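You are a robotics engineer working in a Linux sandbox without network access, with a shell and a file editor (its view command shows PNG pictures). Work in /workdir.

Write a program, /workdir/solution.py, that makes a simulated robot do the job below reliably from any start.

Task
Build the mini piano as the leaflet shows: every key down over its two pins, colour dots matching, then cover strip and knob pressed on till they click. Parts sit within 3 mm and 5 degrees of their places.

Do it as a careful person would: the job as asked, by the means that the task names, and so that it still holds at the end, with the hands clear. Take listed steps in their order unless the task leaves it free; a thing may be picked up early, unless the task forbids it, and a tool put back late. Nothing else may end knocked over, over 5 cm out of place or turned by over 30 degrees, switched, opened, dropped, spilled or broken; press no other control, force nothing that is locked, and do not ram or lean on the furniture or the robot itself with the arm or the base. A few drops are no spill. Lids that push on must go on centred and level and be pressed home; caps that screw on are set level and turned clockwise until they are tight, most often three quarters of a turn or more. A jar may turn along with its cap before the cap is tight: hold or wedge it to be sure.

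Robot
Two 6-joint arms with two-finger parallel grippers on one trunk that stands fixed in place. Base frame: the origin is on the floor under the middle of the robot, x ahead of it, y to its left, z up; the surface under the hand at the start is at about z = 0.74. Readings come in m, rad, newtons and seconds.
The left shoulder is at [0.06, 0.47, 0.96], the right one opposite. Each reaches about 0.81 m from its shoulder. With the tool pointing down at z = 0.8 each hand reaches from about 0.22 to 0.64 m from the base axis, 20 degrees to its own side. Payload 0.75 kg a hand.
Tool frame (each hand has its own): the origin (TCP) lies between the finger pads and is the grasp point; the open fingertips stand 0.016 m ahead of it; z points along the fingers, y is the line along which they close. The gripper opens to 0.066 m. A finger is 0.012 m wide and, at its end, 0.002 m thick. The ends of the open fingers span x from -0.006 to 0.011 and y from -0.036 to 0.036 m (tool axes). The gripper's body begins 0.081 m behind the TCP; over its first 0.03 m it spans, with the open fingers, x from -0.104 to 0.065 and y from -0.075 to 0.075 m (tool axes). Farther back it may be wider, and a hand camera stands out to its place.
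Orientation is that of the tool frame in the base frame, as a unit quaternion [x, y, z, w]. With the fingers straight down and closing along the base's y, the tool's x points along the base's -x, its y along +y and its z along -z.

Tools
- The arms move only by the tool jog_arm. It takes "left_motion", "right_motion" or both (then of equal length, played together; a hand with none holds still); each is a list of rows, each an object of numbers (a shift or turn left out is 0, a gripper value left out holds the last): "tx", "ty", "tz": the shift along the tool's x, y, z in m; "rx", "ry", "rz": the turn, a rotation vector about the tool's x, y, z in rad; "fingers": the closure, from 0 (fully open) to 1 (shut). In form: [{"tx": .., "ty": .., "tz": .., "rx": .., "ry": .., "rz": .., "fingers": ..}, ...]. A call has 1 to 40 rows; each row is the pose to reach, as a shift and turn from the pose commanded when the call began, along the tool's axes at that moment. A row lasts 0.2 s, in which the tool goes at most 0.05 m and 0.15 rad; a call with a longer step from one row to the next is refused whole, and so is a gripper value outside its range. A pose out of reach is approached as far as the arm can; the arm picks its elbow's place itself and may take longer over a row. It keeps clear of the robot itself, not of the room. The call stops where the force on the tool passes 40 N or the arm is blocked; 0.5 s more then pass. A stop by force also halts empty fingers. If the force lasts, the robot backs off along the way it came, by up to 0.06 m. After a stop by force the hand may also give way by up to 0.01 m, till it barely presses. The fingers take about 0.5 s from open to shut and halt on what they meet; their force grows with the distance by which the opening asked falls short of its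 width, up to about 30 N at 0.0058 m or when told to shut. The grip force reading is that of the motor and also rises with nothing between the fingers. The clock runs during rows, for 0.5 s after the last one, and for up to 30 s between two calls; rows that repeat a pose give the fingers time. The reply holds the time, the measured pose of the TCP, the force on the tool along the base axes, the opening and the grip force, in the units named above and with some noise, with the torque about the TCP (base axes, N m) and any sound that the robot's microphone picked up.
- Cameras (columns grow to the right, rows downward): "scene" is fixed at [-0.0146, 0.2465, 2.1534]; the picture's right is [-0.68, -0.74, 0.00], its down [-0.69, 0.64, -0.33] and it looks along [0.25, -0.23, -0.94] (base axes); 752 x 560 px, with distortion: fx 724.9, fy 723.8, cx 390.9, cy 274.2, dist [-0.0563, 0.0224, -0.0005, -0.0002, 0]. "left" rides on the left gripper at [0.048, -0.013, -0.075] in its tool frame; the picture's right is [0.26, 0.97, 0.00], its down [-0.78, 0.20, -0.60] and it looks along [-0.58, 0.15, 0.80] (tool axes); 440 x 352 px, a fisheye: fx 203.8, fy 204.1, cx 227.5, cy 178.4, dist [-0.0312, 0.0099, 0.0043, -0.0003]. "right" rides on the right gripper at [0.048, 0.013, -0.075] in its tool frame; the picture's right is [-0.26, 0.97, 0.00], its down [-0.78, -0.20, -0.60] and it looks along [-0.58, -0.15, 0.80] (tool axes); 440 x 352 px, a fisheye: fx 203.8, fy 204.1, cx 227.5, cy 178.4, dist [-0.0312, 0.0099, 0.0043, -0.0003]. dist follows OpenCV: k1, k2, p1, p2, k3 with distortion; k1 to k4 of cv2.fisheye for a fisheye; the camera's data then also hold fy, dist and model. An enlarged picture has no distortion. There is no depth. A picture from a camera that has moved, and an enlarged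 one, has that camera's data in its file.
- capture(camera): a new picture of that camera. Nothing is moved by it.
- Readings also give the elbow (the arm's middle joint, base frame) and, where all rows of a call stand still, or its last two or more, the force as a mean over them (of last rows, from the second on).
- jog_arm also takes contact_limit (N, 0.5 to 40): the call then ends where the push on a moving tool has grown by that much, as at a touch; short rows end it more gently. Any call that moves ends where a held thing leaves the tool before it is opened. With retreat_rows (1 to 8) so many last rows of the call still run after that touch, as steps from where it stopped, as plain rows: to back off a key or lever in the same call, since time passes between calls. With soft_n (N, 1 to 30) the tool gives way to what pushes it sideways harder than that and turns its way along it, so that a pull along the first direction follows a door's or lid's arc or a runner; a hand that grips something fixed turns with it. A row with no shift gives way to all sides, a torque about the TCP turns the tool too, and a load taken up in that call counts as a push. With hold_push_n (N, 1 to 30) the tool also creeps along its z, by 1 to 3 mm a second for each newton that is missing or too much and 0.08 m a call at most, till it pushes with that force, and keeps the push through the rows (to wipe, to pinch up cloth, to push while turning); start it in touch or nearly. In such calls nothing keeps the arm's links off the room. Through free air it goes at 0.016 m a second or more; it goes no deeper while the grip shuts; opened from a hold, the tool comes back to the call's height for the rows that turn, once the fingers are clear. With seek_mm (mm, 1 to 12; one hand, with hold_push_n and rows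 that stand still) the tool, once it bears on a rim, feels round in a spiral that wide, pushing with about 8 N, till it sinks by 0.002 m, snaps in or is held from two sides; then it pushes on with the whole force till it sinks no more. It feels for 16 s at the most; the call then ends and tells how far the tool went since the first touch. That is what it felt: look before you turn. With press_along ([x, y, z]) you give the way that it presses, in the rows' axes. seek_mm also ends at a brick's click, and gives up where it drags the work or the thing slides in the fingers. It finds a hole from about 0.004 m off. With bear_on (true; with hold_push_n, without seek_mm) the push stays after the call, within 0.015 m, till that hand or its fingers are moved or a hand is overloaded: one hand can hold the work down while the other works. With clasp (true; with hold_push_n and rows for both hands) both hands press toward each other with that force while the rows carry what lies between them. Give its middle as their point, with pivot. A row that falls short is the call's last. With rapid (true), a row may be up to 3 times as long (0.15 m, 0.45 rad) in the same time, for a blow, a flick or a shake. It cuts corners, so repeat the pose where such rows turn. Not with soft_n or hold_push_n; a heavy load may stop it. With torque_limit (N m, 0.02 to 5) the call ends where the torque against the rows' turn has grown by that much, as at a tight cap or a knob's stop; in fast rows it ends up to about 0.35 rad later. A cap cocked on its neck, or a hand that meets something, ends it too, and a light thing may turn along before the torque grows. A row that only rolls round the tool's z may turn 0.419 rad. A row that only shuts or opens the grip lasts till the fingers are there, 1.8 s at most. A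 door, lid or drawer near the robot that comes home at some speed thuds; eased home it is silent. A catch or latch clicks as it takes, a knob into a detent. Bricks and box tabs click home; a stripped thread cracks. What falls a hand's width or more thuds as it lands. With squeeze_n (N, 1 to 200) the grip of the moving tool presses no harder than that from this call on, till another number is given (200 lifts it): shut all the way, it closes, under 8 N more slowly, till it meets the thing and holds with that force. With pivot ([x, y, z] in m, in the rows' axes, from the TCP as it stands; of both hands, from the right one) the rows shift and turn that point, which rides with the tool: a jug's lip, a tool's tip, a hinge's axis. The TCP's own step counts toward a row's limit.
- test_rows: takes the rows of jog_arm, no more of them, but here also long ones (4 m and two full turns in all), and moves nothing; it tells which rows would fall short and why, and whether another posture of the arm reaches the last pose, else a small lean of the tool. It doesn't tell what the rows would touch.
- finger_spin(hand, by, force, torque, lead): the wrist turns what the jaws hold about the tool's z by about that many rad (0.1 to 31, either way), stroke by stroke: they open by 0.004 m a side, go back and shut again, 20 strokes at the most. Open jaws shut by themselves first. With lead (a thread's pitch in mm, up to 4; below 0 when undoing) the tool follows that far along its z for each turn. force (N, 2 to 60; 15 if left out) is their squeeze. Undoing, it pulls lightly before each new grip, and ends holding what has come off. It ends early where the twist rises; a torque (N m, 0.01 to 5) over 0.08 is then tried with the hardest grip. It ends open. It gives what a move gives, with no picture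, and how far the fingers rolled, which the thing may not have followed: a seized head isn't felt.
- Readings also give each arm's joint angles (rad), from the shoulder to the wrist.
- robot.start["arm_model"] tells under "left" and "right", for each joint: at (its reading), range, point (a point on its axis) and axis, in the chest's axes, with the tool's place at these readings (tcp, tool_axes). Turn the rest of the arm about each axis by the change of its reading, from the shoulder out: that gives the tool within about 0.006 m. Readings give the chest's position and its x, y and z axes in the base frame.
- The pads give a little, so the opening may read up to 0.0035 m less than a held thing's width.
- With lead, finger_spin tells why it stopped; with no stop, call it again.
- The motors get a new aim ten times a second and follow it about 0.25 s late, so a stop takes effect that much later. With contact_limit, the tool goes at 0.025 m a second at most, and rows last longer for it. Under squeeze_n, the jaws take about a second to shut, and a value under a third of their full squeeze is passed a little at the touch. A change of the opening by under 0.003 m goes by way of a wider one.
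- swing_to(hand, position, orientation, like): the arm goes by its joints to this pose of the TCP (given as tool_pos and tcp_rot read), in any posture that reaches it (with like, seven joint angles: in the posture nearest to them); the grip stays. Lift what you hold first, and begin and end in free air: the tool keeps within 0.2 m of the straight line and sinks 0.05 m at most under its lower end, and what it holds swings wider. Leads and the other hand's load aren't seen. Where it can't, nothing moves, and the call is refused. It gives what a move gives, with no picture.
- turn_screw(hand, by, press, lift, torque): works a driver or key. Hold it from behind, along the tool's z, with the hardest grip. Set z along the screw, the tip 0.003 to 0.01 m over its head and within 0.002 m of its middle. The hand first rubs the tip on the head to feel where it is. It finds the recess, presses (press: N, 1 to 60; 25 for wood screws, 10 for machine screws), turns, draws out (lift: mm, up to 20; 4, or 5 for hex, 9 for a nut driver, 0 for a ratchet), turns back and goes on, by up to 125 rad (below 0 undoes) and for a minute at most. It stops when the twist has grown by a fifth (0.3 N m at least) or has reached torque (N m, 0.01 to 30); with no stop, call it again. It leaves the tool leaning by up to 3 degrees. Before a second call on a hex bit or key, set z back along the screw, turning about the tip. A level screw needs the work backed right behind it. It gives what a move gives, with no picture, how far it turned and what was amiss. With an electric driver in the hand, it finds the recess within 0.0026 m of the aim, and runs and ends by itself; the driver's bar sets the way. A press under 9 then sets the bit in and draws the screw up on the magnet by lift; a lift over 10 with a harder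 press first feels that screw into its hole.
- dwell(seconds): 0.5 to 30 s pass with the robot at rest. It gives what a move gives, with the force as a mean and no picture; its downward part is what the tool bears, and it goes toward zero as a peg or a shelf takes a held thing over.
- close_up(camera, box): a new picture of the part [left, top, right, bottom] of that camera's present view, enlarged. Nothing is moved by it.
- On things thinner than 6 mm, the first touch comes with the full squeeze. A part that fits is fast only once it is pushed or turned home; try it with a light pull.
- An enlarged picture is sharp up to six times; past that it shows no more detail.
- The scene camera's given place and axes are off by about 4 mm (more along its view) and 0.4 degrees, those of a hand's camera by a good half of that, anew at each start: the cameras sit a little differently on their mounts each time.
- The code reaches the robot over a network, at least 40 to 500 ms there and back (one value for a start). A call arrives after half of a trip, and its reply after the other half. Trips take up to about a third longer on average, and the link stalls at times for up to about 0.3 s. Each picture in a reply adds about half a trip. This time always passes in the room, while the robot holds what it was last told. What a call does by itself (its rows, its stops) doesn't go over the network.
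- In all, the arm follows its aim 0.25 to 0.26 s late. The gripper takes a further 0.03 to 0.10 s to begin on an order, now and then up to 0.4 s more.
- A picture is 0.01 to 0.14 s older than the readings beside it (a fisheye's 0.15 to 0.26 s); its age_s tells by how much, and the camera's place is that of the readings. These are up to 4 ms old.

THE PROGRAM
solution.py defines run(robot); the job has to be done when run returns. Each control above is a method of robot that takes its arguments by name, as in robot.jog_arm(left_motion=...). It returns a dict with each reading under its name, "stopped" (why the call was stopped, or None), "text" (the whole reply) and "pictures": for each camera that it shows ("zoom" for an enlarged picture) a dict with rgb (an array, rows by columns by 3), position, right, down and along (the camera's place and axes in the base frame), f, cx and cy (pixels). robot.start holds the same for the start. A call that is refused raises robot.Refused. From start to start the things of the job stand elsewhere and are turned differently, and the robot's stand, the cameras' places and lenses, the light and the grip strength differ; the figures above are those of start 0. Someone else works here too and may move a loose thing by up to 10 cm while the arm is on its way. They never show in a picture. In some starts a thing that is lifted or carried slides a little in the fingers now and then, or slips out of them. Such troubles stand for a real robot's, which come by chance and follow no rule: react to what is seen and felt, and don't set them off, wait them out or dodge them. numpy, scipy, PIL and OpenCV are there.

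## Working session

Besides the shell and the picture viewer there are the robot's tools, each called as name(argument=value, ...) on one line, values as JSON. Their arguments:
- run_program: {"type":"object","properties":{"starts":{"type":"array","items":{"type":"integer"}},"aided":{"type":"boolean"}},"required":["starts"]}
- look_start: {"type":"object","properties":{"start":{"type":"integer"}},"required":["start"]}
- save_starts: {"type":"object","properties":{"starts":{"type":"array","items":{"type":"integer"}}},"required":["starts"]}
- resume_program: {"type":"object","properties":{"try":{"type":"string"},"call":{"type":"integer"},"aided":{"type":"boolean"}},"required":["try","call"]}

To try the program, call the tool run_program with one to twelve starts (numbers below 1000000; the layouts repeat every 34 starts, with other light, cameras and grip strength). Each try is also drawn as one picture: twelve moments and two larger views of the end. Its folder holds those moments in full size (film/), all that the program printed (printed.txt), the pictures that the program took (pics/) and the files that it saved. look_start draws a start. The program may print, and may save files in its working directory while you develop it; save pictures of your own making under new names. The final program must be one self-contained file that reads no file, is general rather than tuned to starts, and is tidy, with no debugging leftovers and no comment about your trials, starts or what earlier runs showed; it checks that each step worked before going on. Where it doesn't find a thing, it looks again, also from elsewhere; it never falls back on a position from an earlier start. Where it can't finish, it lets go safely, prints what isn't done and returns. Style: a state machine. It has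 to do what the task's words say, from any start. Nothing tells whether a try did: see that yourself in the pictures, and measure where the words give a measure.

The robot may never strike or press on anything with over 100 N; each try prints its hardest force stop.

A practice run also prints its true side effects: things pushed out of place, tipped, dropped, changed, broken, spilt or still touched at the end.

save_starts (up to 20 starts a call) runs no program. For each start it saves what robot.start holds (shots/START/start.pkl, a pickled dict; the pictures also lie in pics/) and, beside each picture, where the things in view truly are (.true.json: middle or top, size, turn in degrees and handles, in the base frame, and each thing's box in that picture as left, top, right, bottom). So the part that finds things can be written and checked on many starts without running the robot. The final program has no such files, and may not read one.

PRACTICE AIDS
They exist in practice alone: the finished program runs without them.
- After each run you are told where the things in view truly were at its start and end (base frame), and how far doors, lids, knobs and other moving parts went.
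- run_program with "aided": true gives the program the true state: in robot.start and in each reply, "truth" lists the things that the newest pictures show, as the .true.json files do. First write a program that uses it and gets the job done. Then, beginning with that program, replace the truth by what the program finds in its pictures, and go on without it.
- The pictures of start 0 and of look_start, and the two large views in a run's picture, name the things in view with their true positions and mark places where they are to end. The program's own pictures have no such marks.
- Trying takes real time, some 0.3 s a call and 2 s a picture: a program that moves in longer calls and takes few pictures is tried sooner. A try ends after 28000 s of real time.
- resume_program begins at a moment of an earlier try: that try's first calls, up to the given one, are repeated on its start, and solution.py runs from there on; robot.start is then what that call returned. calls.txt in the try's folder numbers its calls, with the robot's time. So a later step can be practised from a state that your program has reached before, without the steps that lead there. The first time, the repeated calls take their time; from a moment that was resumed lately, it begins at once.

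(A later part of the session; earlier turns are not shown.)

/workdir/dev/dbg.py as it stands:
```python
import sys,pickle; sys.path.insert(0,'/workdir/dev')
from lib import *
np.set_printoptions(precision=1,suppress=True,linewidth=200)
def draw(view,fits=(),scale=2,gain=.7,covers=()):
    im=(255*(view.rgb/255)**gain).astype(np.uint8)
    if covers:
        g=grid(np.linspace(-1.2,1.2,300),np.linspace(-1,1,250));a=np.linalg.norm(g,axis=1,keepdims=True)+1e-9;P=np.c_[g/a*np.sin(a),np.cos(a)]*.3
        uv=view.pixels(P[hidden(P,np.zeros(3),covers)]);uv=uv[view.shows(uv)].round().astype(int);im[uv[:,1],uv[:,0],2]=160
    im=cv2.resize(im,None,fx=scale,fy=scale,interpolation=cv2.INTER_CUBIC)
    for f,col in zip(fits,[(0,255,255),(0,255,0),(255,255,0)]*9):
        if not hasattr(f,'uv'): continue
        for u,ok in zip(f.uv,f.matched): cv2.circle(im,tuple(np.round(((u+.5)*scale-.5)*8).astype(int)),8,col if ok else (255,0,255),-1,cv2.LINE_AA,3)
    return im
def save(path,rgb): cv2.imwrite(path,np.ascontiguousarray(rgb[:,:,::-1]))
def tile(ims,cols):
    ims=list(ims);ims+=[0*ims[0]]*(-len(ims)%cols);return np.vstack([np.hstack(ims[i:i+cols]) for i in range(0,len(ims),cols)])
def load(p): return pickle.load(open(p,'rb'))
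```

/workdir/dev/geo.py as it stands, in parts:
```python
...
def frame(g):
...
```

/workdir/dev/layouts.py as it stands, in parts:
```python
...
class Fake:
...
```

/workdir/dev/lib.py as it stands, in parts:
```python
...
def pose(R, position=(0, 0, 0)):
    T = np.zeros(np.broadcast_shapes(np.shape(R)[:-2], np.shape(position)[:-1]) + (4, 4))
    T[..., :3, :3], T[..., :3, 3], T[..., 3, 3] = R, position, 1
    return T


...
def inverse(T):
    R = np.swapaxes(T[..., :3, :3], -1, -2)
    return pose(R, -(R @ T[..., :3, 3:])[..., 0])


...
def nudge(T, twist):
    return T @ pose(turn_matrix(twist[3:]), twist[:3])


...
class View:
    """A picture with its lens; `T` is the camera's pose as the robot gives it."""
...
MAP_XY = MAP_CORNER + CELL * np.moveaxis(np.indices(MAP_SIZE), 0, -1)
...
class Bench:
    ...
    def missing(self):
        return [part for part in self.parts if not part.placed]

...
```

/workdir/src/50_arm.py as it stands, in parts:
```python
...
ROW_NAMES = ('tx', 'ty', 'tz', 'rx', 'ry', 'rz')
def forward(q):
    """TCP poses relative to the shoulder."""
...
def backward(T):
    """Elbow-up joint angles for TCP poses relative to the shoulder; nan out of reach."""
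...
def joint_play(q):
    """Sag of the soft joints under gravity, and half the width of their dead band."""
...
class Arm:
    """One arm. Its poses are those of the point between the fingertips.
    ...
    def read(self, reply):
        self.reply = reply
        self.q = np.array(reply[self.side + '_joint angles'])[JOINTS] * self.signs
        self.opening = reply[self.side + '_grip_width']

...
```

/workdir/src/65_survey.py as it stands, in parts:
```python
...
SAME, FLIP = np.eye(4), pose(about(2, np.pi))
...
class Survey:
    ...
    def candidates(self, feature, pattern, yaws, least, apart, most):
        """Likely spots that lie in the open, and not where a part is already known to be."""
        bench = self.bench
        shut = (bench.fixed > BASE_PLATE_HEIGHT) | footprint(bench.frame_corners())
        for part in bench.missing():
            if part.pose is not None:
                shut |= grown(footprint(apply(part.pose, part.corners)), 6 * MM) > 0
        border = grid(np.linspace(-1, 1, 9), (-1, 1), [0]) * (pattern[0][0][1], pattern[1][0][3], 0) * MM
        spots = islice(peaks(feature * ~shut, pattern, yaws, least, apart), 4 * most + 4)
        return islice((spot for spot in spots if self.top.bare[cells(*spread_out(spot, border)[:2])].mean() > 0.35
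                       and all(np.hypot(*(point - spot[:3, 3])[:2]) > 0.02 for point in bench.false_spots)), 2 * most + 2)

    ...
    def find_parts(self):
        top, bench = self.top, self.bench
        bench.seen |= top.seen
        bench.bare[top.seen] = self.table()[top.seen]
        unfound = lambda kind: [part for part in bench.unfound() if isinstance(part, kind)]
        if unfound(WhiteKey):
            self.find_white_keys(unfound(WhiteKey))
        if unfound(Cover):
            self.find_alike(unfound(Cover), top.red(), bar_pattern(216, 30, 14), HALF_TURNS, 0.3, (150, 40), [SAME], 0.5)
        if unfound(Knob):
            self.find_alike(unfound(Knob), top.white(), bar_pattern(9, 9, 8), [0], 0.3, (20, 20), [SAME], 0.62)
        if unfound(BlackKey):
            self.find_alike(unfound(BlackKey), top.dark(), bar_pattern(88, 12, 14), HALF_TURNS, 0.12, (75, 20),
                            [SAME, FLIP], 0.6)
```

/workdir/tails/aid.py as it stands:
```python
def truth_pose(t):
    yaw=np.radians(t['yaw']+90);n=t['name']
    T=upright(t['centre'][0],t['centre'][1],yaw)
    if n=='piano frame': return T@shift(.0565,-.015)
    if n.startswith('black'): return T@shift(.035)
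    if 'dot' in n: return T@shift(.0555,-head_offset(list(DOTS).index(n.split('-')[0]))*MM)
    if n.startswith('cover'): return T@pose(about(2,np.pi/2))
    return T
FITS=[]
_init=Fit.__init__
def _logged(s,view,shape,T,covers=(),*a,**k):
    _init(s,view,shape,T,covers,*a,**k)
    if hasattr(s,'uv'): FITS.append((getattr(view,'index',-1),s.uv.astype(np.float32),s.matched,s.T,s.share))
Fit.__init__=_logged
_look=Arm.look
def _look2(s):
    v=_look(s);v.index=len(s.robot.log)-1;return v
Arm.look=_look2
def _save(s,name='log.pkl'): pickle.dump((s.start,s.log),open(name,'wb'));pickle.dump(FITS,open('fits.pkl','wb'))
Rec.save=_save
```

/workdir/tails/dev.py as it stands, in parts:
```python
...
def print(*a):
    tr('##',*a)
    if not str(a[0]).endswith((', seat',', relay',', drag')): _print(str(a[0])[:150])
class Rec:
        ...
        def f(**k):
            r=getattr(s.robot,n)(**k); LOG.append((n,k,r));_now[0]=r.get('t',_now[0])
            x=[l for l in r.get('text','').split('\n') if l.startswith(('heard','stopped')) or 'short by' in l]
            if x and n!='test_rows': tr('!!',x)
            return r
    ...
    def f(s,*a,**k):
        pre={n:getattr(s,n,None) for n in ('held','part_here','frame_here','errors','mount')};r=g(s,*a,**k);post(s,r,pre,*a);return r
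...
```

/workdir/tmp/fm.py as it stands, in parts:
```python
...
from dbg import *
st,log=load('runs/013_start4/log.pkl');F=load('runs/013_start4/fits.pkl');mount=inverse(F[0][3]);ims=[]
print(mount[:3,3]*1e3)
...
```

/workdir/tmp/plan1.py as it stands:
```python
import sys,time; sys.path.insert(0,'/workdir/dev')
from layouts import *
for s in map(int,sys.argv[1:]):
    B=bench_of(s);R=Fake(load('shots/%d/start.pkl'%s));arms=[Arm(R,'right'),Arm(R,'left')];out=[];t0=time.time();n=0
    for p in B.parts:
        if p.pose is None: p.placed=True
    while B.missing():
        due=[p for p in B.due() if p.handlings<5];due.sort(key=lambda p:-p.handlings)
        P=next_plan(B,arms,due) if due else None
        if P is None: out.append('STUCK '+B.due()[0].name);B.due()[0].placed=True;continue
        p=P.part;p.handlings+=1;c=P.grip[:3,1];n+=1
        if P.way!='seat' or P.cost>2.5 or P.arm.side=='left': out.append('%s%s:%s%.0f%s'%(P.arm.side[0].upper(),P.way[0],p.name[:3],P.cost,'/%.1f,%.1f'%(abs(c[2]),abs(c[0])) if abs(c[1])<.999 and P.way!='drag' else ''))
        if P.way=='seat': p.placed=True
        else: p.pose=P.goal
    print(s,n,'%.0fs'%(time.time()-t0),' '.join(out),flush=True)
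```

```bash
def _vi2(s,p): _vi(s,p);s.index=len(LOG)-1
View.__init__=_vi2
_search=search
def search(view,*a,**k):
    f=_search(view,*a,**k)
    if hasattr(f,'uv'): FITS.append((view.index,f.uv.astype(np.float32),f.matched,f.T,f.share))
    return f
def _wrap(cls,name,post):
    g=getattr(cls,name)
    @functools.wraps(g)
    def f(s,*a,**k):
        pre={n:getattr(s,n,None) for n in ('held','part_here','frame_here','errors','mount')};r=g(s,*a,**k);post(s,r,pre,*a);return r
    setattr(cls,name,f)
def _tw(a,b): return twist_between(a,b)*1e3
_wrap(Builder,'sight',lambda s,f,p,*a:tr(' sight %.2f/%d'%(f.share,f.count),_tw(s.part_here,s.arm.camera()@f.T),'tip',(inverse(s.arm.camera()@f.T)@s.arm.tip()-s.plan.grip)[:3,3]*1e3))
_wrap(Builder,'follow_load',lambda s,f,p,*a:tr(' load %.2f/%d'%(f.share,f.count),_tw(p['held'],s.held),'at',inverse(s.held)[:3,3]*1e3,'w %.1f'%(s.arm.opening*1e3)))
_wrap(Builder,'follow_frame',lambda s,f,p,*a:tr(' frame %.2f/%d'%(f.share,f.count),_tw(p['frame_here'],s.arm.camera()@f.T)))
_wrap(Builder,'hole_errors',lambda s,e,p,*a:tr(' ERR',None if e is None else e.ravel()*1e3))
_wrap(Arm,'find_fingertips',lambda s,e,p,*a:tr(' tips',e,_tw(inverse(p['mount']),inverse(s.mount))))
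_wrap(Arm,'calibrate',lambda s,e,p,f,T,*a:tr(' cal %.2f'%f.share,_tw(T,s.tip(errors=p['errors'])@s.mount@f.T),'->',_tw(T,s.camera()@f.T)))
_wrap(Survey,'find_parts',lambda s,e,p:tr(' unfound',[q.name for q in s.bench.unfound()]))
_wrap(Survey,'measure',lambda s,e,p,v,c,sh,*a:tr('   meas %d %.2f'%(len(sh.edges),e[0]),e[1][:2,3]*1e3))
def _state(s,r,p):
    if r: tr('->',r.__name__,*(['cost %.1f grip'%s.plan.cost,s.plan.grip[:3,3]*1e3,'z',s.plan.grip[:3,2]*10,'x',np.sign(s.plan.grip[0,0]),'src',s.plan.source[:2,3]*1e3,'goal',s.plan.goal[:2,3]*1e3] if r.__name__=='approach' else []))
    if r and HOOK: HOOK(s,r)
HOOK=None
for _n in [n for n in 'survey choose approach grasp drag set_down check_spot line_up find_frame_again lower press release check_seat recover inspect right_part unstick finish'.split() if hasattr(Builder,n)]: _wrap(Builder,_n,_state)
def _dump(robot):
    L=[(n,k,{a:({c:{**p,'rgb':cv2.imencode('.jpg',np.asarray(p['rgb']),[1,97])[1]} for c,p in b.items()} if a=='pictures' and b else b) for a,b in r.items()}) for n,k,r in LOG]
    pickle.dump((robot.start,L),open('log.pkl','wb'));pickle.dump(FITS,open('fits.pkl','wb'))
def run(robot):
    try: Builder(Rec(robot)).run()
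    except Exception: _print(''.join(traceback.format_exc().splitlines(True)[-7:]))
    _print('t %.0f cpu %.0f calls %d'%(_now[0],time.process_time(),len(LOG)));_dump(robot)
E
python3 build.py tails/dev.py && sed -i 's/cells(\*np.array(c))/cells(*np.array(c))/' dev/layouts.py && OMP_NUM_THREADS=1 python3 tmp/det3.py 24 28 3 7 12 19 33 21; df -h /workdir | tail -1
```

```text
24 [-0.4  3.   2.6] X734:0.99 pin1.00 blu1.00 gre1.00 tea0.97 pur1.00 ora1.00 red1.00 yel1.00 cov0.66 kno1.00 bla0.94 bla0.94 bla0.95 bla0.88 bla0.92 18s
    bla4 bla3 bla3 bla3 bla3 red3 ora3 yel5 gre4 tea3 blu3 pur4 pin3 cov6 kno4
28 [-9.6  1.1 -2.8] X734:0.96 pin0.13 blu0.98 ora1.00 tea0.99 X107:0.21 X108:0.26 cov0.93 kno1.00 bla0.84 X520:0.43 bla0.92 X520:0.24 X520:0.21 bla0.30 bla0.88 X520:0.32 X520:0.14 bla0.17 X520:0.16 X520:0.19 17s
    bla6 bla6 bla- bla- bla- red- ora7 yel- gre- tea9 blu8 pur- pin- cov8 kno10
3 [ 4.4 -0.9 -2.8] X734:1.00 pin1.00 blu1.00 gre1.00 yel1.00 ora1.00 pur1.00 red1.00 X107:0.19 tea1.00 cov1.00 kno1.00 bla0.94 bla0.95 bla0.90 bla0.95 bla0.92 18s
    bla5 bla4 bla3 bla4 bla4 red4 ora3 yel5 gre4 tea3 blu5 pur4 pin3 cov5 kno5
7 [-10.7   0.6  -3.3] X734:0.94 blu1.00 pur1.00 tea1.00 gre1.00 red1.00 yel1.00 ora1.00 X107:0.34 X107:0.13 X109:0.15 X109:0.24 X107:0.21 X109:0.19 X107:0.23 X109:0.25 X109:0.16 X108:0.24 cov1.00 kno0.85 bla0.96 bla0.89 bla0.82 bla0.95 X520:0.30 X520:0.52 bla0.91 17s
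    bla9 bla9 bla11 bla11 bla11 red9 ora12 yel10 gre10 tea11 blu9 pur9 pin- cov11 kno12
12 [-7.3  0.4 -4. ] X734:0.91 pin1.00 pur1.00 blu1.00 tea1.00 yel1.00 gre1.00 ora1.00 red1.00 cov1.00 kno0.98 bla0.95 bla0.84 bla0.95 bla0.91 bla0.98 19s
    bla4 bla5 bla6 bla7 bla9 red5 ora8 yel4 gre5 tea9 blu6 pur6 pin9 cov9 kno8
19 [ 4.8 -9.9  3.3] X734:1.00 tea1.00 pin1.00 gre0.98 blu0.99 pur0.98 yel0.98 ora1.00 red0.98 cov1.00 X48:0.48 X48:0.62 X48:0.35 X48:0.42 bla0.86 bla0.73 bla0.92 bla0.92 bla0.74 X520:0.38 X520:0.51 X520:0.25 X520:0.19 X520:0.43 X520:0.52 X520:0.27 22s
    bla14 bla11 bla9 bla9 bla9 red13 ora9 yel12 gre13 tea9 blu12 pur11 pin9 cov11 kno914
33 [-8.3  0.4  1.3] X734:1.00 gre1.00 pin1.00 pur1.00 blu1.00 red1.00 yel1.00 ora1.00 tea1.00 cov1.00 kno1.00 bla0.97 bla0.93 bla0.93 bla0.91 X520:0.15 X520:0.58 X520:0.38 X520:0.26 X520:0.19 X520:0.23 X520:0.15 X520:0.67 21s
    bla9 bla9 bla84 bla8 bla7 red8 ora8 yel9 gre9 tea8 blu8 pur9 pin8 cov9 kno8
21 [5.6 3.4 2.2] X734:1.00 pin1.00 gre1.00 pur1.00 blu1.00 red1.00 ora1.00 yel1.00 tea0.73 X107:0.20 X107:0.14 X107:0.21 X107:0.20 X109:0.17 X109:0.17 X108:0.23 X109:0.19 cov1.00 kno1.00 bla0.98 bla0.86 bla0.94 bla0.85 X520:0.50 X520:0.44 pur0.42 red0.34 X520:0.20 X520:0.32 bla0.59 yel0.26 20s
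    bla7 bla6 bla7 bla8 bla- red5 ora7 yel6 gre6 tea10 blu5 pur6 pin6 cov7 kno10
/dev/vda        252G  2.4G   79G   3% /
```

```bash
cd /workdir && python3 - <<'E'
p='/workdir/src/65_survey.py';s=open(p).read()
s=s.replace("(20, 20), [SAME], 0.62)","(20, 20), [SAME], 0.7)").replace("[SAME, FLIP], 0.6)","[SAME, FLIP], 0.7)")
s=s.replace("""        for part in bench.missing():
            if part.pose is not None:
                shut""","""        shut |= np.linalg.norm(MAP_XY - bench.frame[:2, 3], axis=-1) > 0.65
        for part in bench.missing():
            if part.pose is not None:
                shut""")
open(p,'w').write(s)
E
cat >> dev/dbg.py <<'E'
def load_run(tag):
    import glob
    d=sorted(glob.glob('/workdir/runs/%s*'%tag))[0];st,log=load(d+'/log.pkl')
    return d,st,log
def picture(entry):
    p=dict(list(entry[2]['pictures'].values())[0])
    if p['rgb'].ndim<3: p['rgb']=cv2.imdecode(p['rgb'],1)
    return View(p)
E
cat > tmp/show.py <<'E'
import sys; sys.path.insert(0,'/workdir/dev')
from dbg import *
d,st,log=load_run(sys.argv[1]);F=load(d+'/fits.pkl');cols=int(sys.argv[2]);scale=float(sys.argv[3]);ims=[]
for a in sys.argv[4:]:
    i=int(a.strip('r'));v=picture(log[i]);fs=[]
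    for k,uv,m,T,sh in F:
        if k==i and 'r' not in a: fs.append(type('f',(),dict(uv=uv,matched=m)))
    im=draw(v,fs[-3:],scale*440/v.size[0]);im=cv2.copyMakeBorder(im,0,max(0,round(352*scale)-im.shape[0]),0,0,0)[:round(352*scale),:round(440*scale)];cv2.putText(im,a,(4,18),0,.6,(255,255,0),2);ims.append(im)
save('/workdir/tmp/a.png',tile(ims,cols))
E
python3 build.py tails/dev.py
```

```text
(no output)
```

run_program(starts=[4])

```text
start 4: the program ran to its end; ended at 1372 s after 670 calls; force stops 0; side effects: none; picture: runs/017_start4/film.png
truly, at the start (base frame, m): red-dot piano key middle [0.378, 0.11, 0.748], turned -91.0 degrees; orange-dot piano key middle [0.525, -0.488, 0.748], turned -89.0 degrees; yellow-dot piano key middle [0.601, 0.184, 0.748], turned 97.0 degrees; green-dot piano key middle [0.367, 0.181, 0.748], turned -75.0 degrees; teal-dot piano key middle [0.559, -0.331, 0.748], turned -99.0 degrees; blue-dot piano key middle [0.43, 0.041, 0.748], turned -100.0 degrees; purple-dot piano key middle [0.604, 0.115, 0.748], turned -109.0 degrees; pink-dot piano key middle [0.31, -0.352, 0.748], turned 170.0 degrees; black piano key middle [0.386, 0.265, 0.753], turned -87.0 degrees; black piano key middle [0.622, -0.103, 0.753], turned -172.0 degrees; black piano key middle [0.6, 0.289, 0.753], turned -81.0 degrees; black piano key middle [0.378, -0.544, 0.753], turned -104.0 degrees; black piano key middle [0.42, -0.336, 0.753], turned -8.0 degrees; cover strip middle [0.318, -0.122, 0.749], turned -95.0 degrees; volume knob middle [0.663, -0.242, 0.749], turned -80.0 degrees; piano frame middle [0.463, -0.132, 0.768], turned -90.0 degrees
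truly, at the end (base frame, m): red-dot piano key middle [0.378, 0.11, 0.748], turned -91.0 degrees; orange-dot piano key middle [0.525, -0.488, 0.748], turned -89.0 degrees; yellow-dot piano key middle [0.601, 0.184, 0.748], turned 97.0 degrees; green-dot piano key middle [0.367, 0.181, 0.748], turned -75.0 degrees; teal-dot piano key middle [0.559, -0.331, 0.748], turned -99.0 degrees; blue-dot piano key middle [0.43, 0.041, 0.748], turned -100.0 degrees; purple-dot piano key middle [0.604, 0.115, 0.748], turned -109.0 degrees; pink-dot piano key middle [0.31, -0.352, 0.748], turned 170.0 degrees; black piano key middle [0.484, -0.103, 0.773], turned -90.0 degrees; black piano key middle [0.483, -0.144, 0.773], turned -91.0 degrees; black piano key middle [0.623, -0.192, 0.753], turned -88.0 degrees; black piano key middle [0.483, -0.198, 0.773], turned -90.0 degrees; black piano key middle [0.484, -0.171, 0.773], turned -90.0 degrees; cover strip middle [0.318, -0.122, 0.749], turned -95.0 degrees; volume knob middle [0.663, -0.242, 0.749], turned -80.0 degrees; brown mailer right front ear middle [0.322, 0.51, 0.741], turned to -0.0 degrees (shut 90.0, open 0.0)
truly, parts that move: brown mailer right front ear turns from 90 (shut) to 0 (open) degrees: -0 at the start, -0 to -0 on the way, -0 at the end
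Trouble in lower: the black key does not go over its pins
Trouble in lower: the black key does not go over its pins
Trouble in lower: the black key does not go over its pins
Trouble in lower: the black key does not go over its pins
Trouble in lower: the black key does not go over its pins
Trouble in lower: the black key does not go over its pins
Trouble in lower: the black key does not go over its pins
Not fitted: black key, black key, red key, orange key, yellow key, green key, teal key, blue key, purple key, pink key, cover strip, knob.
t 1372 cpu 161 calls 670
```

```bash
cd /workdir; grep -v "meas" runs/017_start4/trace.txt | cut -c1-150 | head -120
```

```text
[27] 12s  unfound ['black key']
[30] 47s  unfound []
[30] 47s -> choose
[32] 58s  tips True [-0.2  1.9 -0.2  1.2  0.2 -2.2]
[32] 58s  cal 0.95 [  9.2  -1.   -1.7 -19.4  13.6  59.1] -> [ 0.2  0.1  0.  -0.5  1.5  0.3]
[34] 65s  cal 0.93 [-1.6 -1.3  0.3 -5.4  2.5  2.6] -> [-0.4 -0.3  0.5 -2.2  1.2  2.1]
[37] 77s  cal 0.92 [-1.9 -1.9 -1.9 -4.4  7.  -4.9] -> [-1.2 -0.3 -0.6 -1.7  2.5 -2.9]
[40] 90s  cal 0.98 [-1.6 -1.7  1.4 -2.3 -5.5 -1. ] -> [-1.  -1.   1.2 -1.5 -4.4 -0.2]
[40] 90s -> choose
[40] 90s ## black key: right arm, seat
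[40] 90s -> approach cost 0.1 grip [-45.    0.    9.6] z [-1.2 -0.  -9.9] x 1.0 src [ 417.1 -302.1] goal [ 511.5 -171.6]
[42] 97s  sight 0.81/164 [-3.3 -1.9 -2.5  7.2  9.8 -1.4] tip [ 2.9  1.5 62. ]
[42] 97s  cal 0.81 [-3.3 -1.9 -2.5  7.2  9.8 -1.4] -> [-3.2 -1.4 -2.4  7.4  9.9 -1.4]
[42] 97s -> grasp
[44] 100s  sight 0.93/146 [  1.6  -0.1   2.4  -6.6 -12.1   1.9] tip [-0.2 -0.6 27.9]
[46] 103s  sight 0.90/154 [-1.  -0.5 -0.4  0.9  1.6 -1.5] tip [ 1.1 -0.4  0.5]
[49] 108s  load 0.84/133 [  0.1  -0.4   1.   28.4 -13.4 -12.3] at [-43.9  -0.3   9.7] w 11.7
[49] 108s -> line_up
[53] 122s  load 0.73/139 [-0.7  0.3 -2.2 -0.9 30.6  4.9] at [-43.5  -0.4  10.6] w 11.7
[53] 122s  frame 0.86/184 [-1.6  1.   0.5 -5.7 -0.9  2. ]
[53] 122s  ERR [ 0.8  0.2 56.2  0.8 -0.3 58.3]
[53] 122s -> lower
[55] 125s  load 0.83/132 [  0.9  -0.9   3.7  -5.8 -51.6 -13.2] at [-44.   -0.1   9.2] w 11.7
[55] 125s  frame 0.79/175 [ 0.4 -0.6 -0.1  3.8  1.5 -0.6]
[55] 125s  ERR [ 0.2 -0.4 29.   0.3  0.2 25.5]
[57] 129s  load 0.74/140 [-0.9  0.1 -0.8  3.6  4.2 -1.4] at [-43.1  -0.3   9.8] w 11.7
[57] 129s  frame 0.77/157 [ 0.2  0.5 -0.3  1.5  1.  -0.6]
[57] 129s  ERR [-0.6 -0.7 15.3 -0.6 -0.7 15.3]
[59] 131s  load 0.72/141 [-0.5 -0.  -0.6 -8.9 11.9  4.3] at [-42.8  -0.2   9.9] w 11.7
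[59] 131s  frame 0.78/154 [ 0.4 -0.8  0.3 -1.8 -1.1 -1. ]
[59] 131s  ERR [-0.1 -0.4 13.8 -0.1 -0.7 14.5]
[61] 134s  load 0.81/131 [  4.1  -1.2   4.1 -27.4 -23.    0.6] at [-46.7   0.8   6.9] w 11.7
[61] 134s  frame 0.74/144 [ 0.1  0.3  0.8  1.7  0.9 -0.6]
[61] 134s  ERR [ 3.8 -1.4  6.9  3.9 -1.2  5.4]
[63] 137s  load 0.81/134 [-2.4  1.  -1.8 34.3 -0.2 -4.3] at [-44.3  -0.1   8.8] w 11.7
[63] 137s  frame 0.78/172 [-0.7 -0.9 -0.1  1.   0.1 -3.3]
[63] 137s  ERR [-1.5  0.3 25.4 -1.5  0.5 25.4]
[65] 140s  load 0.77/133 [ 0.1  0.2  0.5 -3.2 -8.1  5.2] at [-44.4  -0.1   8.6] w 11.7
[65] 140s  frame 0.79/169 [-0.5 -0.1 -0.7 -2.7  0.5  1.2]
[65] 140s  ERR [ 1.2 -1.1 29.2  1.2 -1.2 28.7]
[67] 143s  load 0.73/132 [-1.6  0.2 -1.7 -2.2 13.8  0.7] at [-43.   -0.2   9.8] w 11.7
[67] 143s  frame 0.76/168 [ 0.  -0.  -0.4  0.3  0.4 -0.5]
[67] 143s  ERR [-1.4  0.4 25.9 -1.4  0.3 26.8]
[69] 146s  load 0.81/132 [-0.5  0.1 -1.9  2.1 23.5 -0.1] at [-42.7  -0.3  10.7] w 11.7
[69] 146s  frame 0.76/164 [ 0.5  0.5  1.   1.4 -0.8 -0.9]
[69] 146s  ERR [-0.2 -0.6 22.6 -0.1 -0.4 24.1]
[71] 149s  load 0.73/134 [-0.2 -0.2  0.2 -8.4 14.6  2.1] at [-42.7  -0.1   9.8] w 11.7
[71] 149s  frame 0.76/149 [-0.3  0.  -0.   0.   1.1  1.2]
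[71] 149s  ERR [-0.3  0.1 13.4 -0.3  0.  14.3]
[73] 152s  load 0.81/133 [ -0.4   0.   -1.1 -16.9  23.3  10.4] at [-42.5   0.1  10. ] w 11.7
[73] 152s  frame 0.75/149 [ 0.1  0.6 -0.2  0.2 -1.2  0.5]
[73] 152s  ERR [-0.7 -0.1  0.9 -0.6 -0.9  2.7]
[73] 152s -> release
[76] 158s -> check_seat
[77] 158s  frame 0.87/299 [-0.2  0.   0.4 -3.  -3.5  1.1]
[77] 158s -> choose
[77] 158s ## black key: right arm, seat
[77] 158s -> approach cost 0.8 grip [-45.    0.    9.6] z [-1.2  0.  -9.9] x -1.0 src [ 403.5 -551.9] goal [ 511.5 -198.5]
[79] 167s  sight 0.77/176 [  7.3  -1.5  -5.1  -5.8   1.8 -15.2] tip [-5.   0.7 65.6]
[79] 167s  cal 0.77 [  7.3  -1.5  -5.1  -5.8   1.8 -15.2] -> [  4.9  -1.2  -4.9  -5.4   2.1 -15.4]
[79] 167s -> grasp
[81] 171s  sight 0.79/155 [ 2.7 -0.6 -1.4  5.   4.3  0.7] tip [-2.   0.7 33.2]
[83] 174s  sight 0.78/153 [ -0.1   0.6   2.7  13.2 -14.2   4.5] tip [ 0.4 -0.1 -1.4]
[85] 177s  sight 0.90/166 [ -4.4   0.3   3.4 -20.1  15.9  -2.3] tip [ 7.7 -0.2 -3. ]
[87] 180s  sight 0.80/158 [ -0.    0.1   0.  -13.7   5.6   2.2] tip [2.8 1.  0.8]
[90] 185s  load 0.89/116 [-0.3  0.8  0.3  6.8 18.6 -5.4] at [-42.1   0.    9.4] w 11.5
[90] 185s -> line_up
[93] 192s  load 0.88/113 [  0.3   0.3  -0.2  14.8 -15.    2.6] at [-42.3   0.   10.2] w 11.5
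[93] 192s  frame 0.89/221 [ 1.8  0.   0.9  1.4 -4.  -3.7]
[93] 192s  ERR [-1.2  0.6 58.5 -1.2  0.1 57.9]
[93] 192s -> lower
[95] 196s  load 0.87/113 [ 0.3  0.1 -0.3  5.3 -2.8  0.6] at [-42.5   0.1  10.5] w 11.5
[95] 196s  frame 0.82/177 [-0.9 -0.1 -0.9  0.3  2.2  0.1]
[95] 196s  ERR [-0.2  1.2 27.9 -0.2  1.2 28. ]
[97] 198s  load 0.83/113 [-0.1  0.   0.1  1.8  1.2 -0. ] at [-42.4   0.1  10.4] w 11.5
[97] 198s  frame 0.78/169 [ 0.8  0.  -0.1 -0.6 -1.6 -0.6]
[97] 198s  ERR [-1.8  0.1 26.  -1.8  0.1 26.6]
[99] 201s  load 0.79/113 [-0.2  0.   0.1 -2.1  5.5 -0. ] at [-42.3   0.   10. ] w 11.5
[99] 201s  frame 0.82/176 [-0.3 -0.2  0.3  3.4  1.7  0.1]
[99] 201s  ERR [ 0.3  0.7 27.2  0.3  0.5 27.4]
[101] 204s  load 0.85/113 [ 0.1 -0.   0.   2.4 -2.8 -1.2] at [-42.3   0.1  10.1] w 11.5
[101] 204s  frame 0.78/152 [-0.3 -0.1  0.4 -0.6  0.7  0.7]
[101] 204s  ERR [ 0.1  0.8 13.5  0.1  0.9 13.4]
[103] 207s  load 0.81/113 [-0.2 -0.1  0.1 -5.3  7.4 -0.5] at [-42.2   0.    9.7] w 11.5
[103] 207s  frame 0.80/152 [ 0.6  0.  -0.  -1.5 -1.5 -0.4]
[103] 207s  ERR [ 0.3  0.1 13.7  0.3  0.  13.9]
[105] 210s  load 0.70/109 [  0.7   0.1   0.9   6.5 -67.9   4.5] at [-42.2   0.2  11.7] w 11.5
[105] 210s  frame 0.77/129 [-0.3  0.6 -0.4 -2.4  0.2  1.3]
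[105] 210s  ERR [ 0.6  0.2  2.8  0.8 -0.4 -1.6]
[105] 210s -> release
[108] 218s -> check_seat
[109] 218s  frame 0.84/347 [ 0.8  0.6  1.2  2.2 -1.8 -1. ]
[109] 218s -> choose
[112] 234s  tips True [ 1.7 -0.4 -3.5 -0.4  0.1  0.6]
[112] 234s  cal 0.91 [  6.   -1.4   1.6 -23.    5.9  22.8] -> [ 0.  -0.  -0.  -0.2 -0.   0.1]
[114] 243s  cal 0.92 [  2.8  -1.5   2.5   3.4 -12.7   1.3] -> [ 1.4 -0.5  1.3  2.4 -6.4  1.2]
[116] 248s  cal 0.85 [ 0.8 -0.8 -2.3  9.8  0.8  4.2] -> [ 0.3 -0.9 -0.4  2.7 -1.5  0.2]
[118] 254s  cal 0.94 [  1.    0.5   1.9   1.6 -10.2  -2. ] -> [ 0.2  0.5  0.7  2.1 -6.8 -2.8]
[118] 254s -> choose
[118] 254s ## black key: left arm, relay
[118] 254s -> approach cost 3.9 grip [-28.    0.    6.6] z [ 1.2 -0.  -9.9] x 1.0 src [627.2 293.2] goal [274.5  92.2]
[120] 264s  sight 0.87/164 [-1.9  1.5  0.4  0.4 -8.  12.4] tip [ 2.4 -1.  60.1]
[120] 264s  cal 0.87 [-1.9  1.5  0.4  0.4 -8.  12.4] -> [-1.2  1.1  0.4  0.5 -7.9 12.2]
[120] 264s -> grasp
[122] 267s  sight 0.80/164 [ -0.5   0.3   0.2 -23.5 -14.1   4.8] tip [ 1.5 -0.9 32.4]
[124] 271s  sight 0.82/150 [ -0.4  -0.2  -1.1  13.8  17.3 -14.5] tip [-0.3  0.3  1.9]
[126] 274s  sight 0.80/150 [ 0.2  0.  -0.9  6.   9.3 -1.7] tip [-0.6  0.7  0.4]
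[129] 279s  load 0.85/124 [  0.2   0.7   2.6 -29.3 -41.5  12.2] at [-28.6   0.2   5.5] w 11.7
[129] 279s -> set_down
[131] 285s  load 0.87/126 [  0.3   0.4   1.4  -5.  -25.    8.4] at [-28.8   0.1   4.9] w 11.7
[136] 297s -> check_spot
[137] 297s  sight 0.82/164 [ -1.2  -1.6  -0.3 -12.   -1.4 -22.3] tip [-0.3 -1.  59.1]
[137] 297s -> choose
[137] 297s ## black key: right arm, seat
[137] 297s -> approach cost 0.1 grip [-62.    0.    9.6] z [ 1.2 -0.  -9.9] x 1.0 src [277.2  91.2] goal [511.6 -75.3]
[140] 310s  sight 0.84/199 [ -1.2   1.7  -1.1   4.5 -18.8 -10.1] tip [ 1.1 -1.1 62.1]
[140] 310s  cal 0.84 [ -1.2   1.7  -1.1   4.5 -18.8 -10.1] -> [ -1.1   1.4  -1.    4.2 -18.7 -10.2]
[140] 310s -> grasp
[142] 314s  sight 0.88/171 [ 0.1 -0.5  1.  18.2 -5.5 -2.6] tip [-0.3  0.3 29.6]
[144] 317s  sight 0.84/147 [ -0.2  -0.9   0.1 -28.6   5.1   8.7] tip [ 1.6 -0.  -0. ]
```

```bash
cd /workdir && grep -v "meas" runs/017_start4/trace.txt | awk '/-> lower/{n++} n>=5 && n<=6' | grep -v "sight\|cal " | cut -c1-130 | head -50; grep -c . runs/017_start4/trace.txt; grep "approach\|##" runs/017_start4/trace.txt | cut -c1-140 | sed -n 9,30p
```

```text
[261] 547s -> lower
[263] 551s  load 0.76/162 [-0.2  0.2  0.3  8.3  4.8  0.6] at [-45.2  -1.4  12.5] w 12.0
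[263] 551s  frame 0.88/355 [ 0.2 -0.9 -0.3  0.6 -0.2 -2. ]
[263] 551s  ERR [-0.6 -1.6 23.5 -0.6 -1.4 24.1]
[265] 554s  load 0.81/162 [ 0.  -0.1 -0.   1.3 -0.3 -1.9] at [-45.3  -1.5  12.6] w 12.0
[265] 554s  frame 0.89/357 [-0.2  0.7  1.  -0.6  0.5  1.5]
[265] 554s  ERR [ 1.6  0.4 28.6  1.6  0.8 28.4]
[267] 556s  load 0.78/162 [-0.1  0.   0.2  2.2  0.9 -0.8] at [-45.2  -1.5  12.4] w 12.0
[267] 556s  frame 0.88/361 [ 0.3  0.6 -0.3  1.7  0.3 -0.1]
[267] 556s  ERR [-0.6  1.5 28.5 -0.6  1.6 28.5]
[269] 559s  load 0.81/159 [ 0.2  0.  -1.6 -7.8 42.3  7.1] at [-45.9  -1.3  12.1] w 12.0
[269] 559s  frame 0.87/361 [-0.4 -0.4 -0.8 -1.4  1.2  0.7]
[269] 559s  ERR [-0.5 -0.3 23.9 -0.4 -0.5 26.7]
[271] 562s  load 0.77/162 [ -0.6   0.1   2.   16.2 -33.5  -6.9] at [-45.   -1.6  11.6] w 12.0
[271] 562s  frame 0.86/365 [ 0.2 -1.1  0.9 -4.7 -0.4  1.3]
[271] 562s  ERR [-0.5  1.9 14.9 -0.4  2.1 12.7]
[273] 565s  load 0.80/145 [  2.8  -0.4  -5.5 -38.   -8.6   2.6] at [-47.6  -1.7  17.5] w 12.0
[273] 565s  frame 0.86/351 [ 0.4  1.2 -0.   4.7 -2.4 -0.9]
[273] 565s  ERR [2.1 0.9 7.5 2.1 0.4 7.1]
[275] 568s  load 0.79/146 [  1.6   0.5  -1.1  16.7 -86.9 -13.2] at [-47.4  -2.5  22.8] w 12.0
[275] 568s  frame 0.87/351 [-0.7 -0.2 -0.5 -1.3  1.9  0.1]
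[275] 568s  ERR [ 3.7  1.7  3.8  3.9  2.1 -2.3]
[277] 572s  load 0.77/144 [  1.8   0.1  -2.2  -6.6 -54.4  -2.4] at [-47.7  -2.9  27.7] w 12.0
[277] 572s  frame 0.90/364 [ 0.1 -0.6 -0.1  1.3  0.8 -4.3]
[277] 572s  ERR [ 2.9  0.3 24.   3.   0.5 20.3]
[279] 574s  load 0.78/137 [-0.   0.1  0.3  9.4 -3.9 -6.3] at [-47.6  -3.   27.6] w 12.0
[279] 574s  frame 0.88/368 [ 0.4  0.7  0.6  0.7 -1.5  3.6]
[279] 574s  ERR [-0.6  1.  26.2 -0.6  1.3 26.2]
[281] 577s  load 0.78/144 [-0.8  0.   0.4  6.  34.   0.6] at [-47.7  -2.8  25.6] w 12.0
[281] 577s  frame 0.90/365 [-0.7  0.6  0.2 -0.1  0.4  1. ]
[281] 577s  ERR [-0.9 -0.1 28.  -0.8 -0.1 30.2]
[283] 580s  load 0.80/144 [  0.9   0.1  -1.2  -5.1 -30.9   2.9] at [-47.8  -2.9  28.3] w 12.0
[283] 580s  frame 0.89/375 [ 0.3 -0.6 -0.4 -1.9  0.7 -0.5]
[283] 580s  ERR [ 1.   0.5 24.8  1.   0.3 22.8]
[285] 583s  load 0.77/145 [-0.7 -0.1  0.8  4.  26.   0.1] at [-47.8  -2.8  26.3] w 12.0
[285] 583s  frame 0.88/371 [-0.8  0.3 -1.   1.5  2.1  0.6]
[285] 583s  ERR [-1.1  1.  16.1 -1.1  0.9 17.7]
[287] 586s  load 0.79/145 [  0.7   0.1  -0.7  -2.4 -23.7   0.2] at [-47.9  -2.9  28.1] w 12.0
[287] 586s  frame 0.85/381 [ 0.5 -0.4  0.6  0.  -1.6 -2. ]
[287] 586s  ERR [-1.9  1.9 24.3 -1.8  2.  23. ]
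[289] 588s  load 0.79/146 [-1.9 -0.3  3.8  2.6 53.9  6.2] at [-47.2  -2.2  21.9] w 12.0
[289] 588s  frame 0.92/368 [ 0.   0.2  0.4 -1.1  0.   1.7]
[289] 588s  ERR [-3.4 -0.8 29.3 -3.3 -1.2 32.9]
[291] 591s  load 0.79/145 [  0.7   0.1  -1.5   4.4 -16.4  -4.7] at [-47.5  -2.5  24.1] w 12.0
[291] 591s  frame 0.89/373 [ 0.4  0.2 -0.8  0.4 -1.3  0.4]
[291] 591s  ERR [ 0.1 -0.4 25.5  0.1 -0.4 24.6]
[293] 594s  load 0.76/144 [ 1.3  0.2 -4.3 -8.5 17.6  2.2] at [-49.3  -2.8  27.5] w 12.0
[293] 594s  frame 0.87/365 [-0.1 -0.2  0.5  0.6  0.2 -0.9]
[293] 594s  ERR [ 1.4  1.2 11.2  1.4  1.  12.2]
[295] 597s  load 0.77/145 [ -0.   -0.3   2.3  -6.  -55.6  -3.7] at [-47.8  -2.8  27.8] w 12.0
762
[181] 380s ## Trouble in lower: the black key does not go over its pins
[191] 408s ## black key: right arm, seat
[191] 408s -> approach cost 0.8 grip [-62.    0.    9.6] z [ 1.2  0.  -9.9] x -1.0 src [273.1  79.1] goal [511.6 -75.3]
[233] 484s ## Trouble in lower: the black key does not go over its pins
[242] 505s ## black key: right arm, seat
[242] 505s -> approach cost 1.4 grip [-45.    0.   11.2] z [ 4.1 -0.  -9.1] x 1.0 src [268.6  62.4] goal [511.6 -75.3]
[244] 513s ## black key: right arm, seat
[244] 513s -> approach cost 1.4 grip [-45.    0.   11.2] z [ 4.1 -0.  -9.1] x 1.0 src [268.3  43.4] goal [511.6 -75.3]
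[297] 600s ## Trouble in lower: the black key does not go over its pins
[308] 630s ## black key: right arm, seat
[308] 630s -> approach cost 2.1 grip [-45.    0.   11.2] z [ 4.1  0.  -9.1] x -1.0 src [ 579.1 -172.4] goal [511.6 -75.3]
[349] 700s ## Trouble in lower: the black key does not go over its pins
[358] 722s ## black key: right arm, seat
[358] 722s -> approach cost 2.4 grip [-62.    0.    9.6] z [-1.2 -0.  -9.9] x 1.0 src [276.9  84.3] goal [511.6 -75.3]
[409] 814s ## Trouble in lower: the black key does not go over its pins
[419] 841s ## black key: right arm, seat
[419] 841s -> approach cost 3.3 grip [-62.    0.    9.6] z [-1.2  0.  -9.9] x -1.0 src [273.6  77.4] goal [511.6 -75.3]
[453] 901s ## Trouble in lower: the black key does not go over its pins
[462] 922s ## black key: right arm, seat
[462] 922s -> approach cost 4.0 grip [-62.    0.   11.2] z [ 4.1 -0.  -9.1] x 1.0 src [274.7  77.9] goal [511.6 -75.3]
[509] 1007s ## Trouble in lower: the black key does not go over its pins
[518] 1026s ## black key: left arm, relay
```

```bash
cd /workdir && python3 tmp/show.py 017 3 1.4 49 53 55 57 61 85
```

```text
(no output)
```

```bash
cd /workdir && python3 tmp/show.py 017 3 1.4 49 55 61 269 273 275
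```

```text
(no output)
```

View /workdir/tmp/a.png

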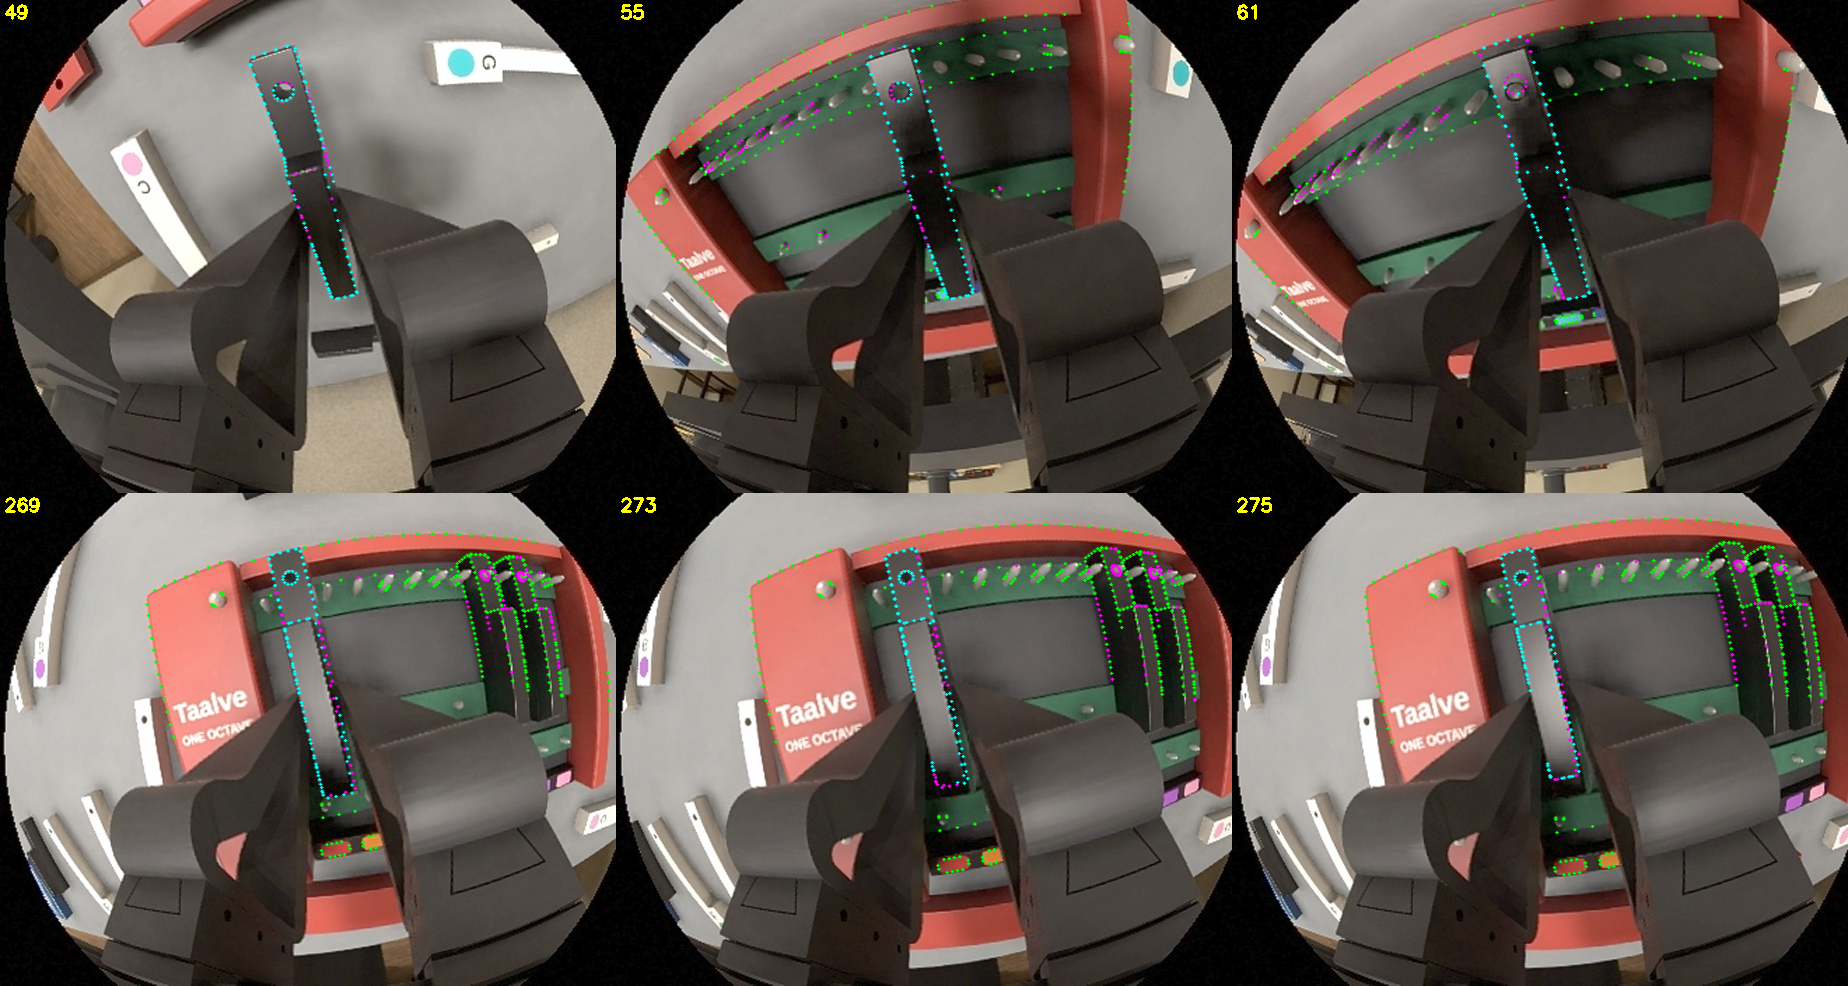

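```bash
cd /workdir && cat > tmp/land.py <<'E'
import sys; sys.path.insert(0,'/workdir/dev')
from layouts import *
def moves(tag):
    d,st,log=load_run(tag);R=Fake(st);A={s:Arm(R,s) for s in ('left','right')};C={};out=[]
    for i,(n,k,r) in enumerate(log):
        if n=='swing_to': a=A[k['hand']];C[a.side]=inverse(a.shoulder)@pose(Rotation.from_quat(k['orientation']).as_matrix(),k['position']);a.read(r)
        if n=='jog_arm':
            s=[s for s in A if s+'_motion' in k][0];a=A[s];q0=a.q;c0=backward(C[s])
            cm=backward(np.array([nudge(C[s],np.array([w[x] for x in ROW_NAMES])) for w in k[s+'_motion']]));C[s]=forward(cm[-1]);a.read(r)
            if len(cm)>=5 and abs(cm[-2]-cm[-3]).max()<1e-7 and not r['stopped']: out.append((i,s,q0,c0,cm,a.q))
    return out
if __name__=='__main__':
  for tag in sys.argv[1:]:
    M=moves(tag)
    for side in ('right','left'):
      m=[x for x in M if x[1]==side];print(side,len(m))
      q0=np.array([x[2] for x in m]);q=np.array([x[5] for x in m]);lead=np.array([x[4][-2] for x in m]);cen=np.array([x[4][-1] for x in m])
      sag=np.array([joint_play(x)[0] for x in q]);band=np.array([joint_play(x)[1] for x in q]);way=np.sign(np.round((lead-cen)/band))
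      e=(q-(lead+sag-way*band))*1e3;dq=(lead+sag-way*band-q0)*1e3
      for j in range(6):
        o=''
        for lo,hi in ((0,3),(3,10),(10,60),(60,9999)):
          for w in (1,-1):
            k=(way[:,j]==w)&(abs(dq[:,j])>=lo)&(abs(dq[:,j])<hi)
            o+=' %s%5.1f~%3.1f(%2d)'%('+-'[w<0],e[k,j].mean(),e[k,j].std(),k.sum()) if k.sum()>1 else ' '*15
        print('j%d'%j,o)
E
python3 tmp/land.py 017; grep -v "meas" runs/017_start4/trace.txt | awk '/-> lower/{n++} n==3' | grep "ERR\|load\|##" | cut -c1-110 | head -24
```

```text
right 260
j0  +  1.3~0.8(27) -  0.7~1.0(10) +  1.1~1.3(29) -  1.6~1.5(47) +  1.1~1.2(30) -  0.9~1.6(38) +  1.2~1.5(12) -  1.0~1.3(12)
j1  +  3.1~2.4(19) -  0.8~0.4( 4) +  3.2~2.9(19) -  2.7~2.9(18) +  2.3~3.9(70) -  3.2~3.8(52) +  2.4~3.2(39) -  3.2~3.5(34)
j2  +  3.9~4.8( 5) - -3.2~3.7(11) + -0.3~3.6(21) - -2.6~4.1(15) + -1.0~5.3(57) - -0.1~5.2(66) +  0.8~5.2(37) - -0.6~5.9(19)
j3  +  0.6~1.7( 7) - -1.8~2.0(15) +  0.8~2.1(10) - -1.1~1.9(18) + -0.3~2.7(46) - -0.7~2.7(40) +  0.5~3.4(17) - -0.5~3.4(15)
j4  +  2.9~5.3( 4) - -0.1~3.0( 3)                -  2.4~3.1(11) +  2.3~3.7(18) -  1.4~4.3(58) +  1.8~4.1(11) -  1.0~3.1(45)
j5  +  1.6~2.2(20) - -2.6~2.8(15) +  1.0~2.9(13) - -2.8~3.3(16) +  1.7~2.3(39) - -1.2~2.7(43) +  1.3~2.6(22) - -2.5~3.2(23)
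left 21
j0                 - -0.6~1.5( 3)                               + -0.3~1.0( 3)                +  0.4~0.2( 2) - -0.1~1.1( 5)
j1                                                              + -0.7~2.5( 5) -  2.1~0.5( 2) +  1.3~2.6( 8) -  1.9~4.2( 5)
j2                                + -2.9~2.2( 2)                + -0.7~1.9( 5) -  1.5~2.6( 6) +  4.9~7.5( 3) - -0.5~5.2( 4)
j3                 - -1.0~0.2( 2) +  1.8~1.6( 2) - -1.1~0.9( 3) + -0.3~0.2( 2) - -2.5~2.7( 4)                - -1.1~1.2( 4)
j4                                                              + -1.3~0.9( 3) -  0.3~2.3( 2) +  0.5~3.5( 6) -  0.7~3.0(10)
j5                                +  3.2~1.8( 2) - -3.5~1.6( 2) +  3.9~1.4( 4) -  1.2~1.4( 2) +  0.6~1.9( 3) -  0.1~1.3( 5)
[153] 338s  load 0.82/136 [  0.7   0.1  -2.5 -11.5  19.2   3.8] at [-60.5   0.    8.4] w 12.0
[153] 338s  ERR [-1.  -1.1 24.4 -1.  -1.2 26. ]
[155] 340s  load 0.82/137 [  1.4  -0.1  -2.3 -34.  -37.1  -3. ] at [-61.5  -0.5  12.9] w 12.0
[155] 340s  ERR [ 1.4 -0.6 23.1  1.4 -0.3 20.8]
[157] 344s  load 0.87/124 [  1.1   0.1  -1.5 -14.  -34.4  -4.4] at [-62.   -1.1  16.5] w 12.0
[157] 344s  ERR [ 0.7  1.4 24.1  0.7  1.7 21.9]
[159] 346s  load 0.90/124 [ 0.3  0.  -0.7 -5.7 -9.2  0.3] at [-62.2  -1.2  17.8] w 12.0
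[159] 346s  ERR [-0.1 -0.6 26.7 -0.1 -0.4 26.1]
[161] 349s  load 0.87/123 [  0.5  -0.1   0.7   2.8 -23.4  -2.7] at [-62.2  -1.2  18.6] w 12.0
[161] 349s  ERR [ 1.2 -0.5 14.5  1.2 -0.4 12.9]
[163] 352s  load 0.87/124 [  0.8   0.1  -1.1  -4.7 -29.9  -5.2] at [-62.5  -1.7  21.6] w 12.0
[163] 352s  ERR [ 1.6  0.4 14.3  1.6  1.  12.2]
[165] 356s  load 0.85/123 [-0.7 -0.2  1.3  3.  25.8  2.3] at [-62.2  -1.3  18.7] w 12.0
[165] 356s  ERR [ 1.8  0.1  6.5  1.9 -0.3  7.5]
[167] 359s  load 0.92/123 [  0.5   0.5  -0.8   3.5 -19.5   1.1] at [-62.4  -1.6  20.7] w 12.0
[167] 359s  ERR [ 0.5 -0.3 25.4  0.5 -0.6 24.4]
[169] 362s  load 0.92/123 [-0.7 -0.2  0.9  2.7 26.9  3.6] at [-62.2  -1.2  18.1] w 12.0
[169] 362s  ERR [ 0.5  1.1 15.6  0.5  0.6 16.9]
[171] 365s  load 0.89/123 [  0.4   0.1  -0.3   1.4 -15.6  -3.2] at [-62.3  -1.5  19.4] w 12.0
[171] 365s  ERR [ 0.8  0.7 15.7  0.8  1.  14.5]
[173] 368s  load 0.86/121 [  0.2  -0.3   1.4  -1.1 -48.4  -9.3] at [-61.5  -1.8  21. ] w 12.0
[173] 368s  ERR [ 2.3 -0.   6.1  2.4  0.4  2.3]
[175] 371s  load 0.87/123 [-0.5  0.3 -1.   2.6 56.7 13.6] at [-62.2  -1.2  18.5] w 12.0
[175] 371s  ERR [-0.5 -1.3 25.3 -0.4 -2.  29.1]
```

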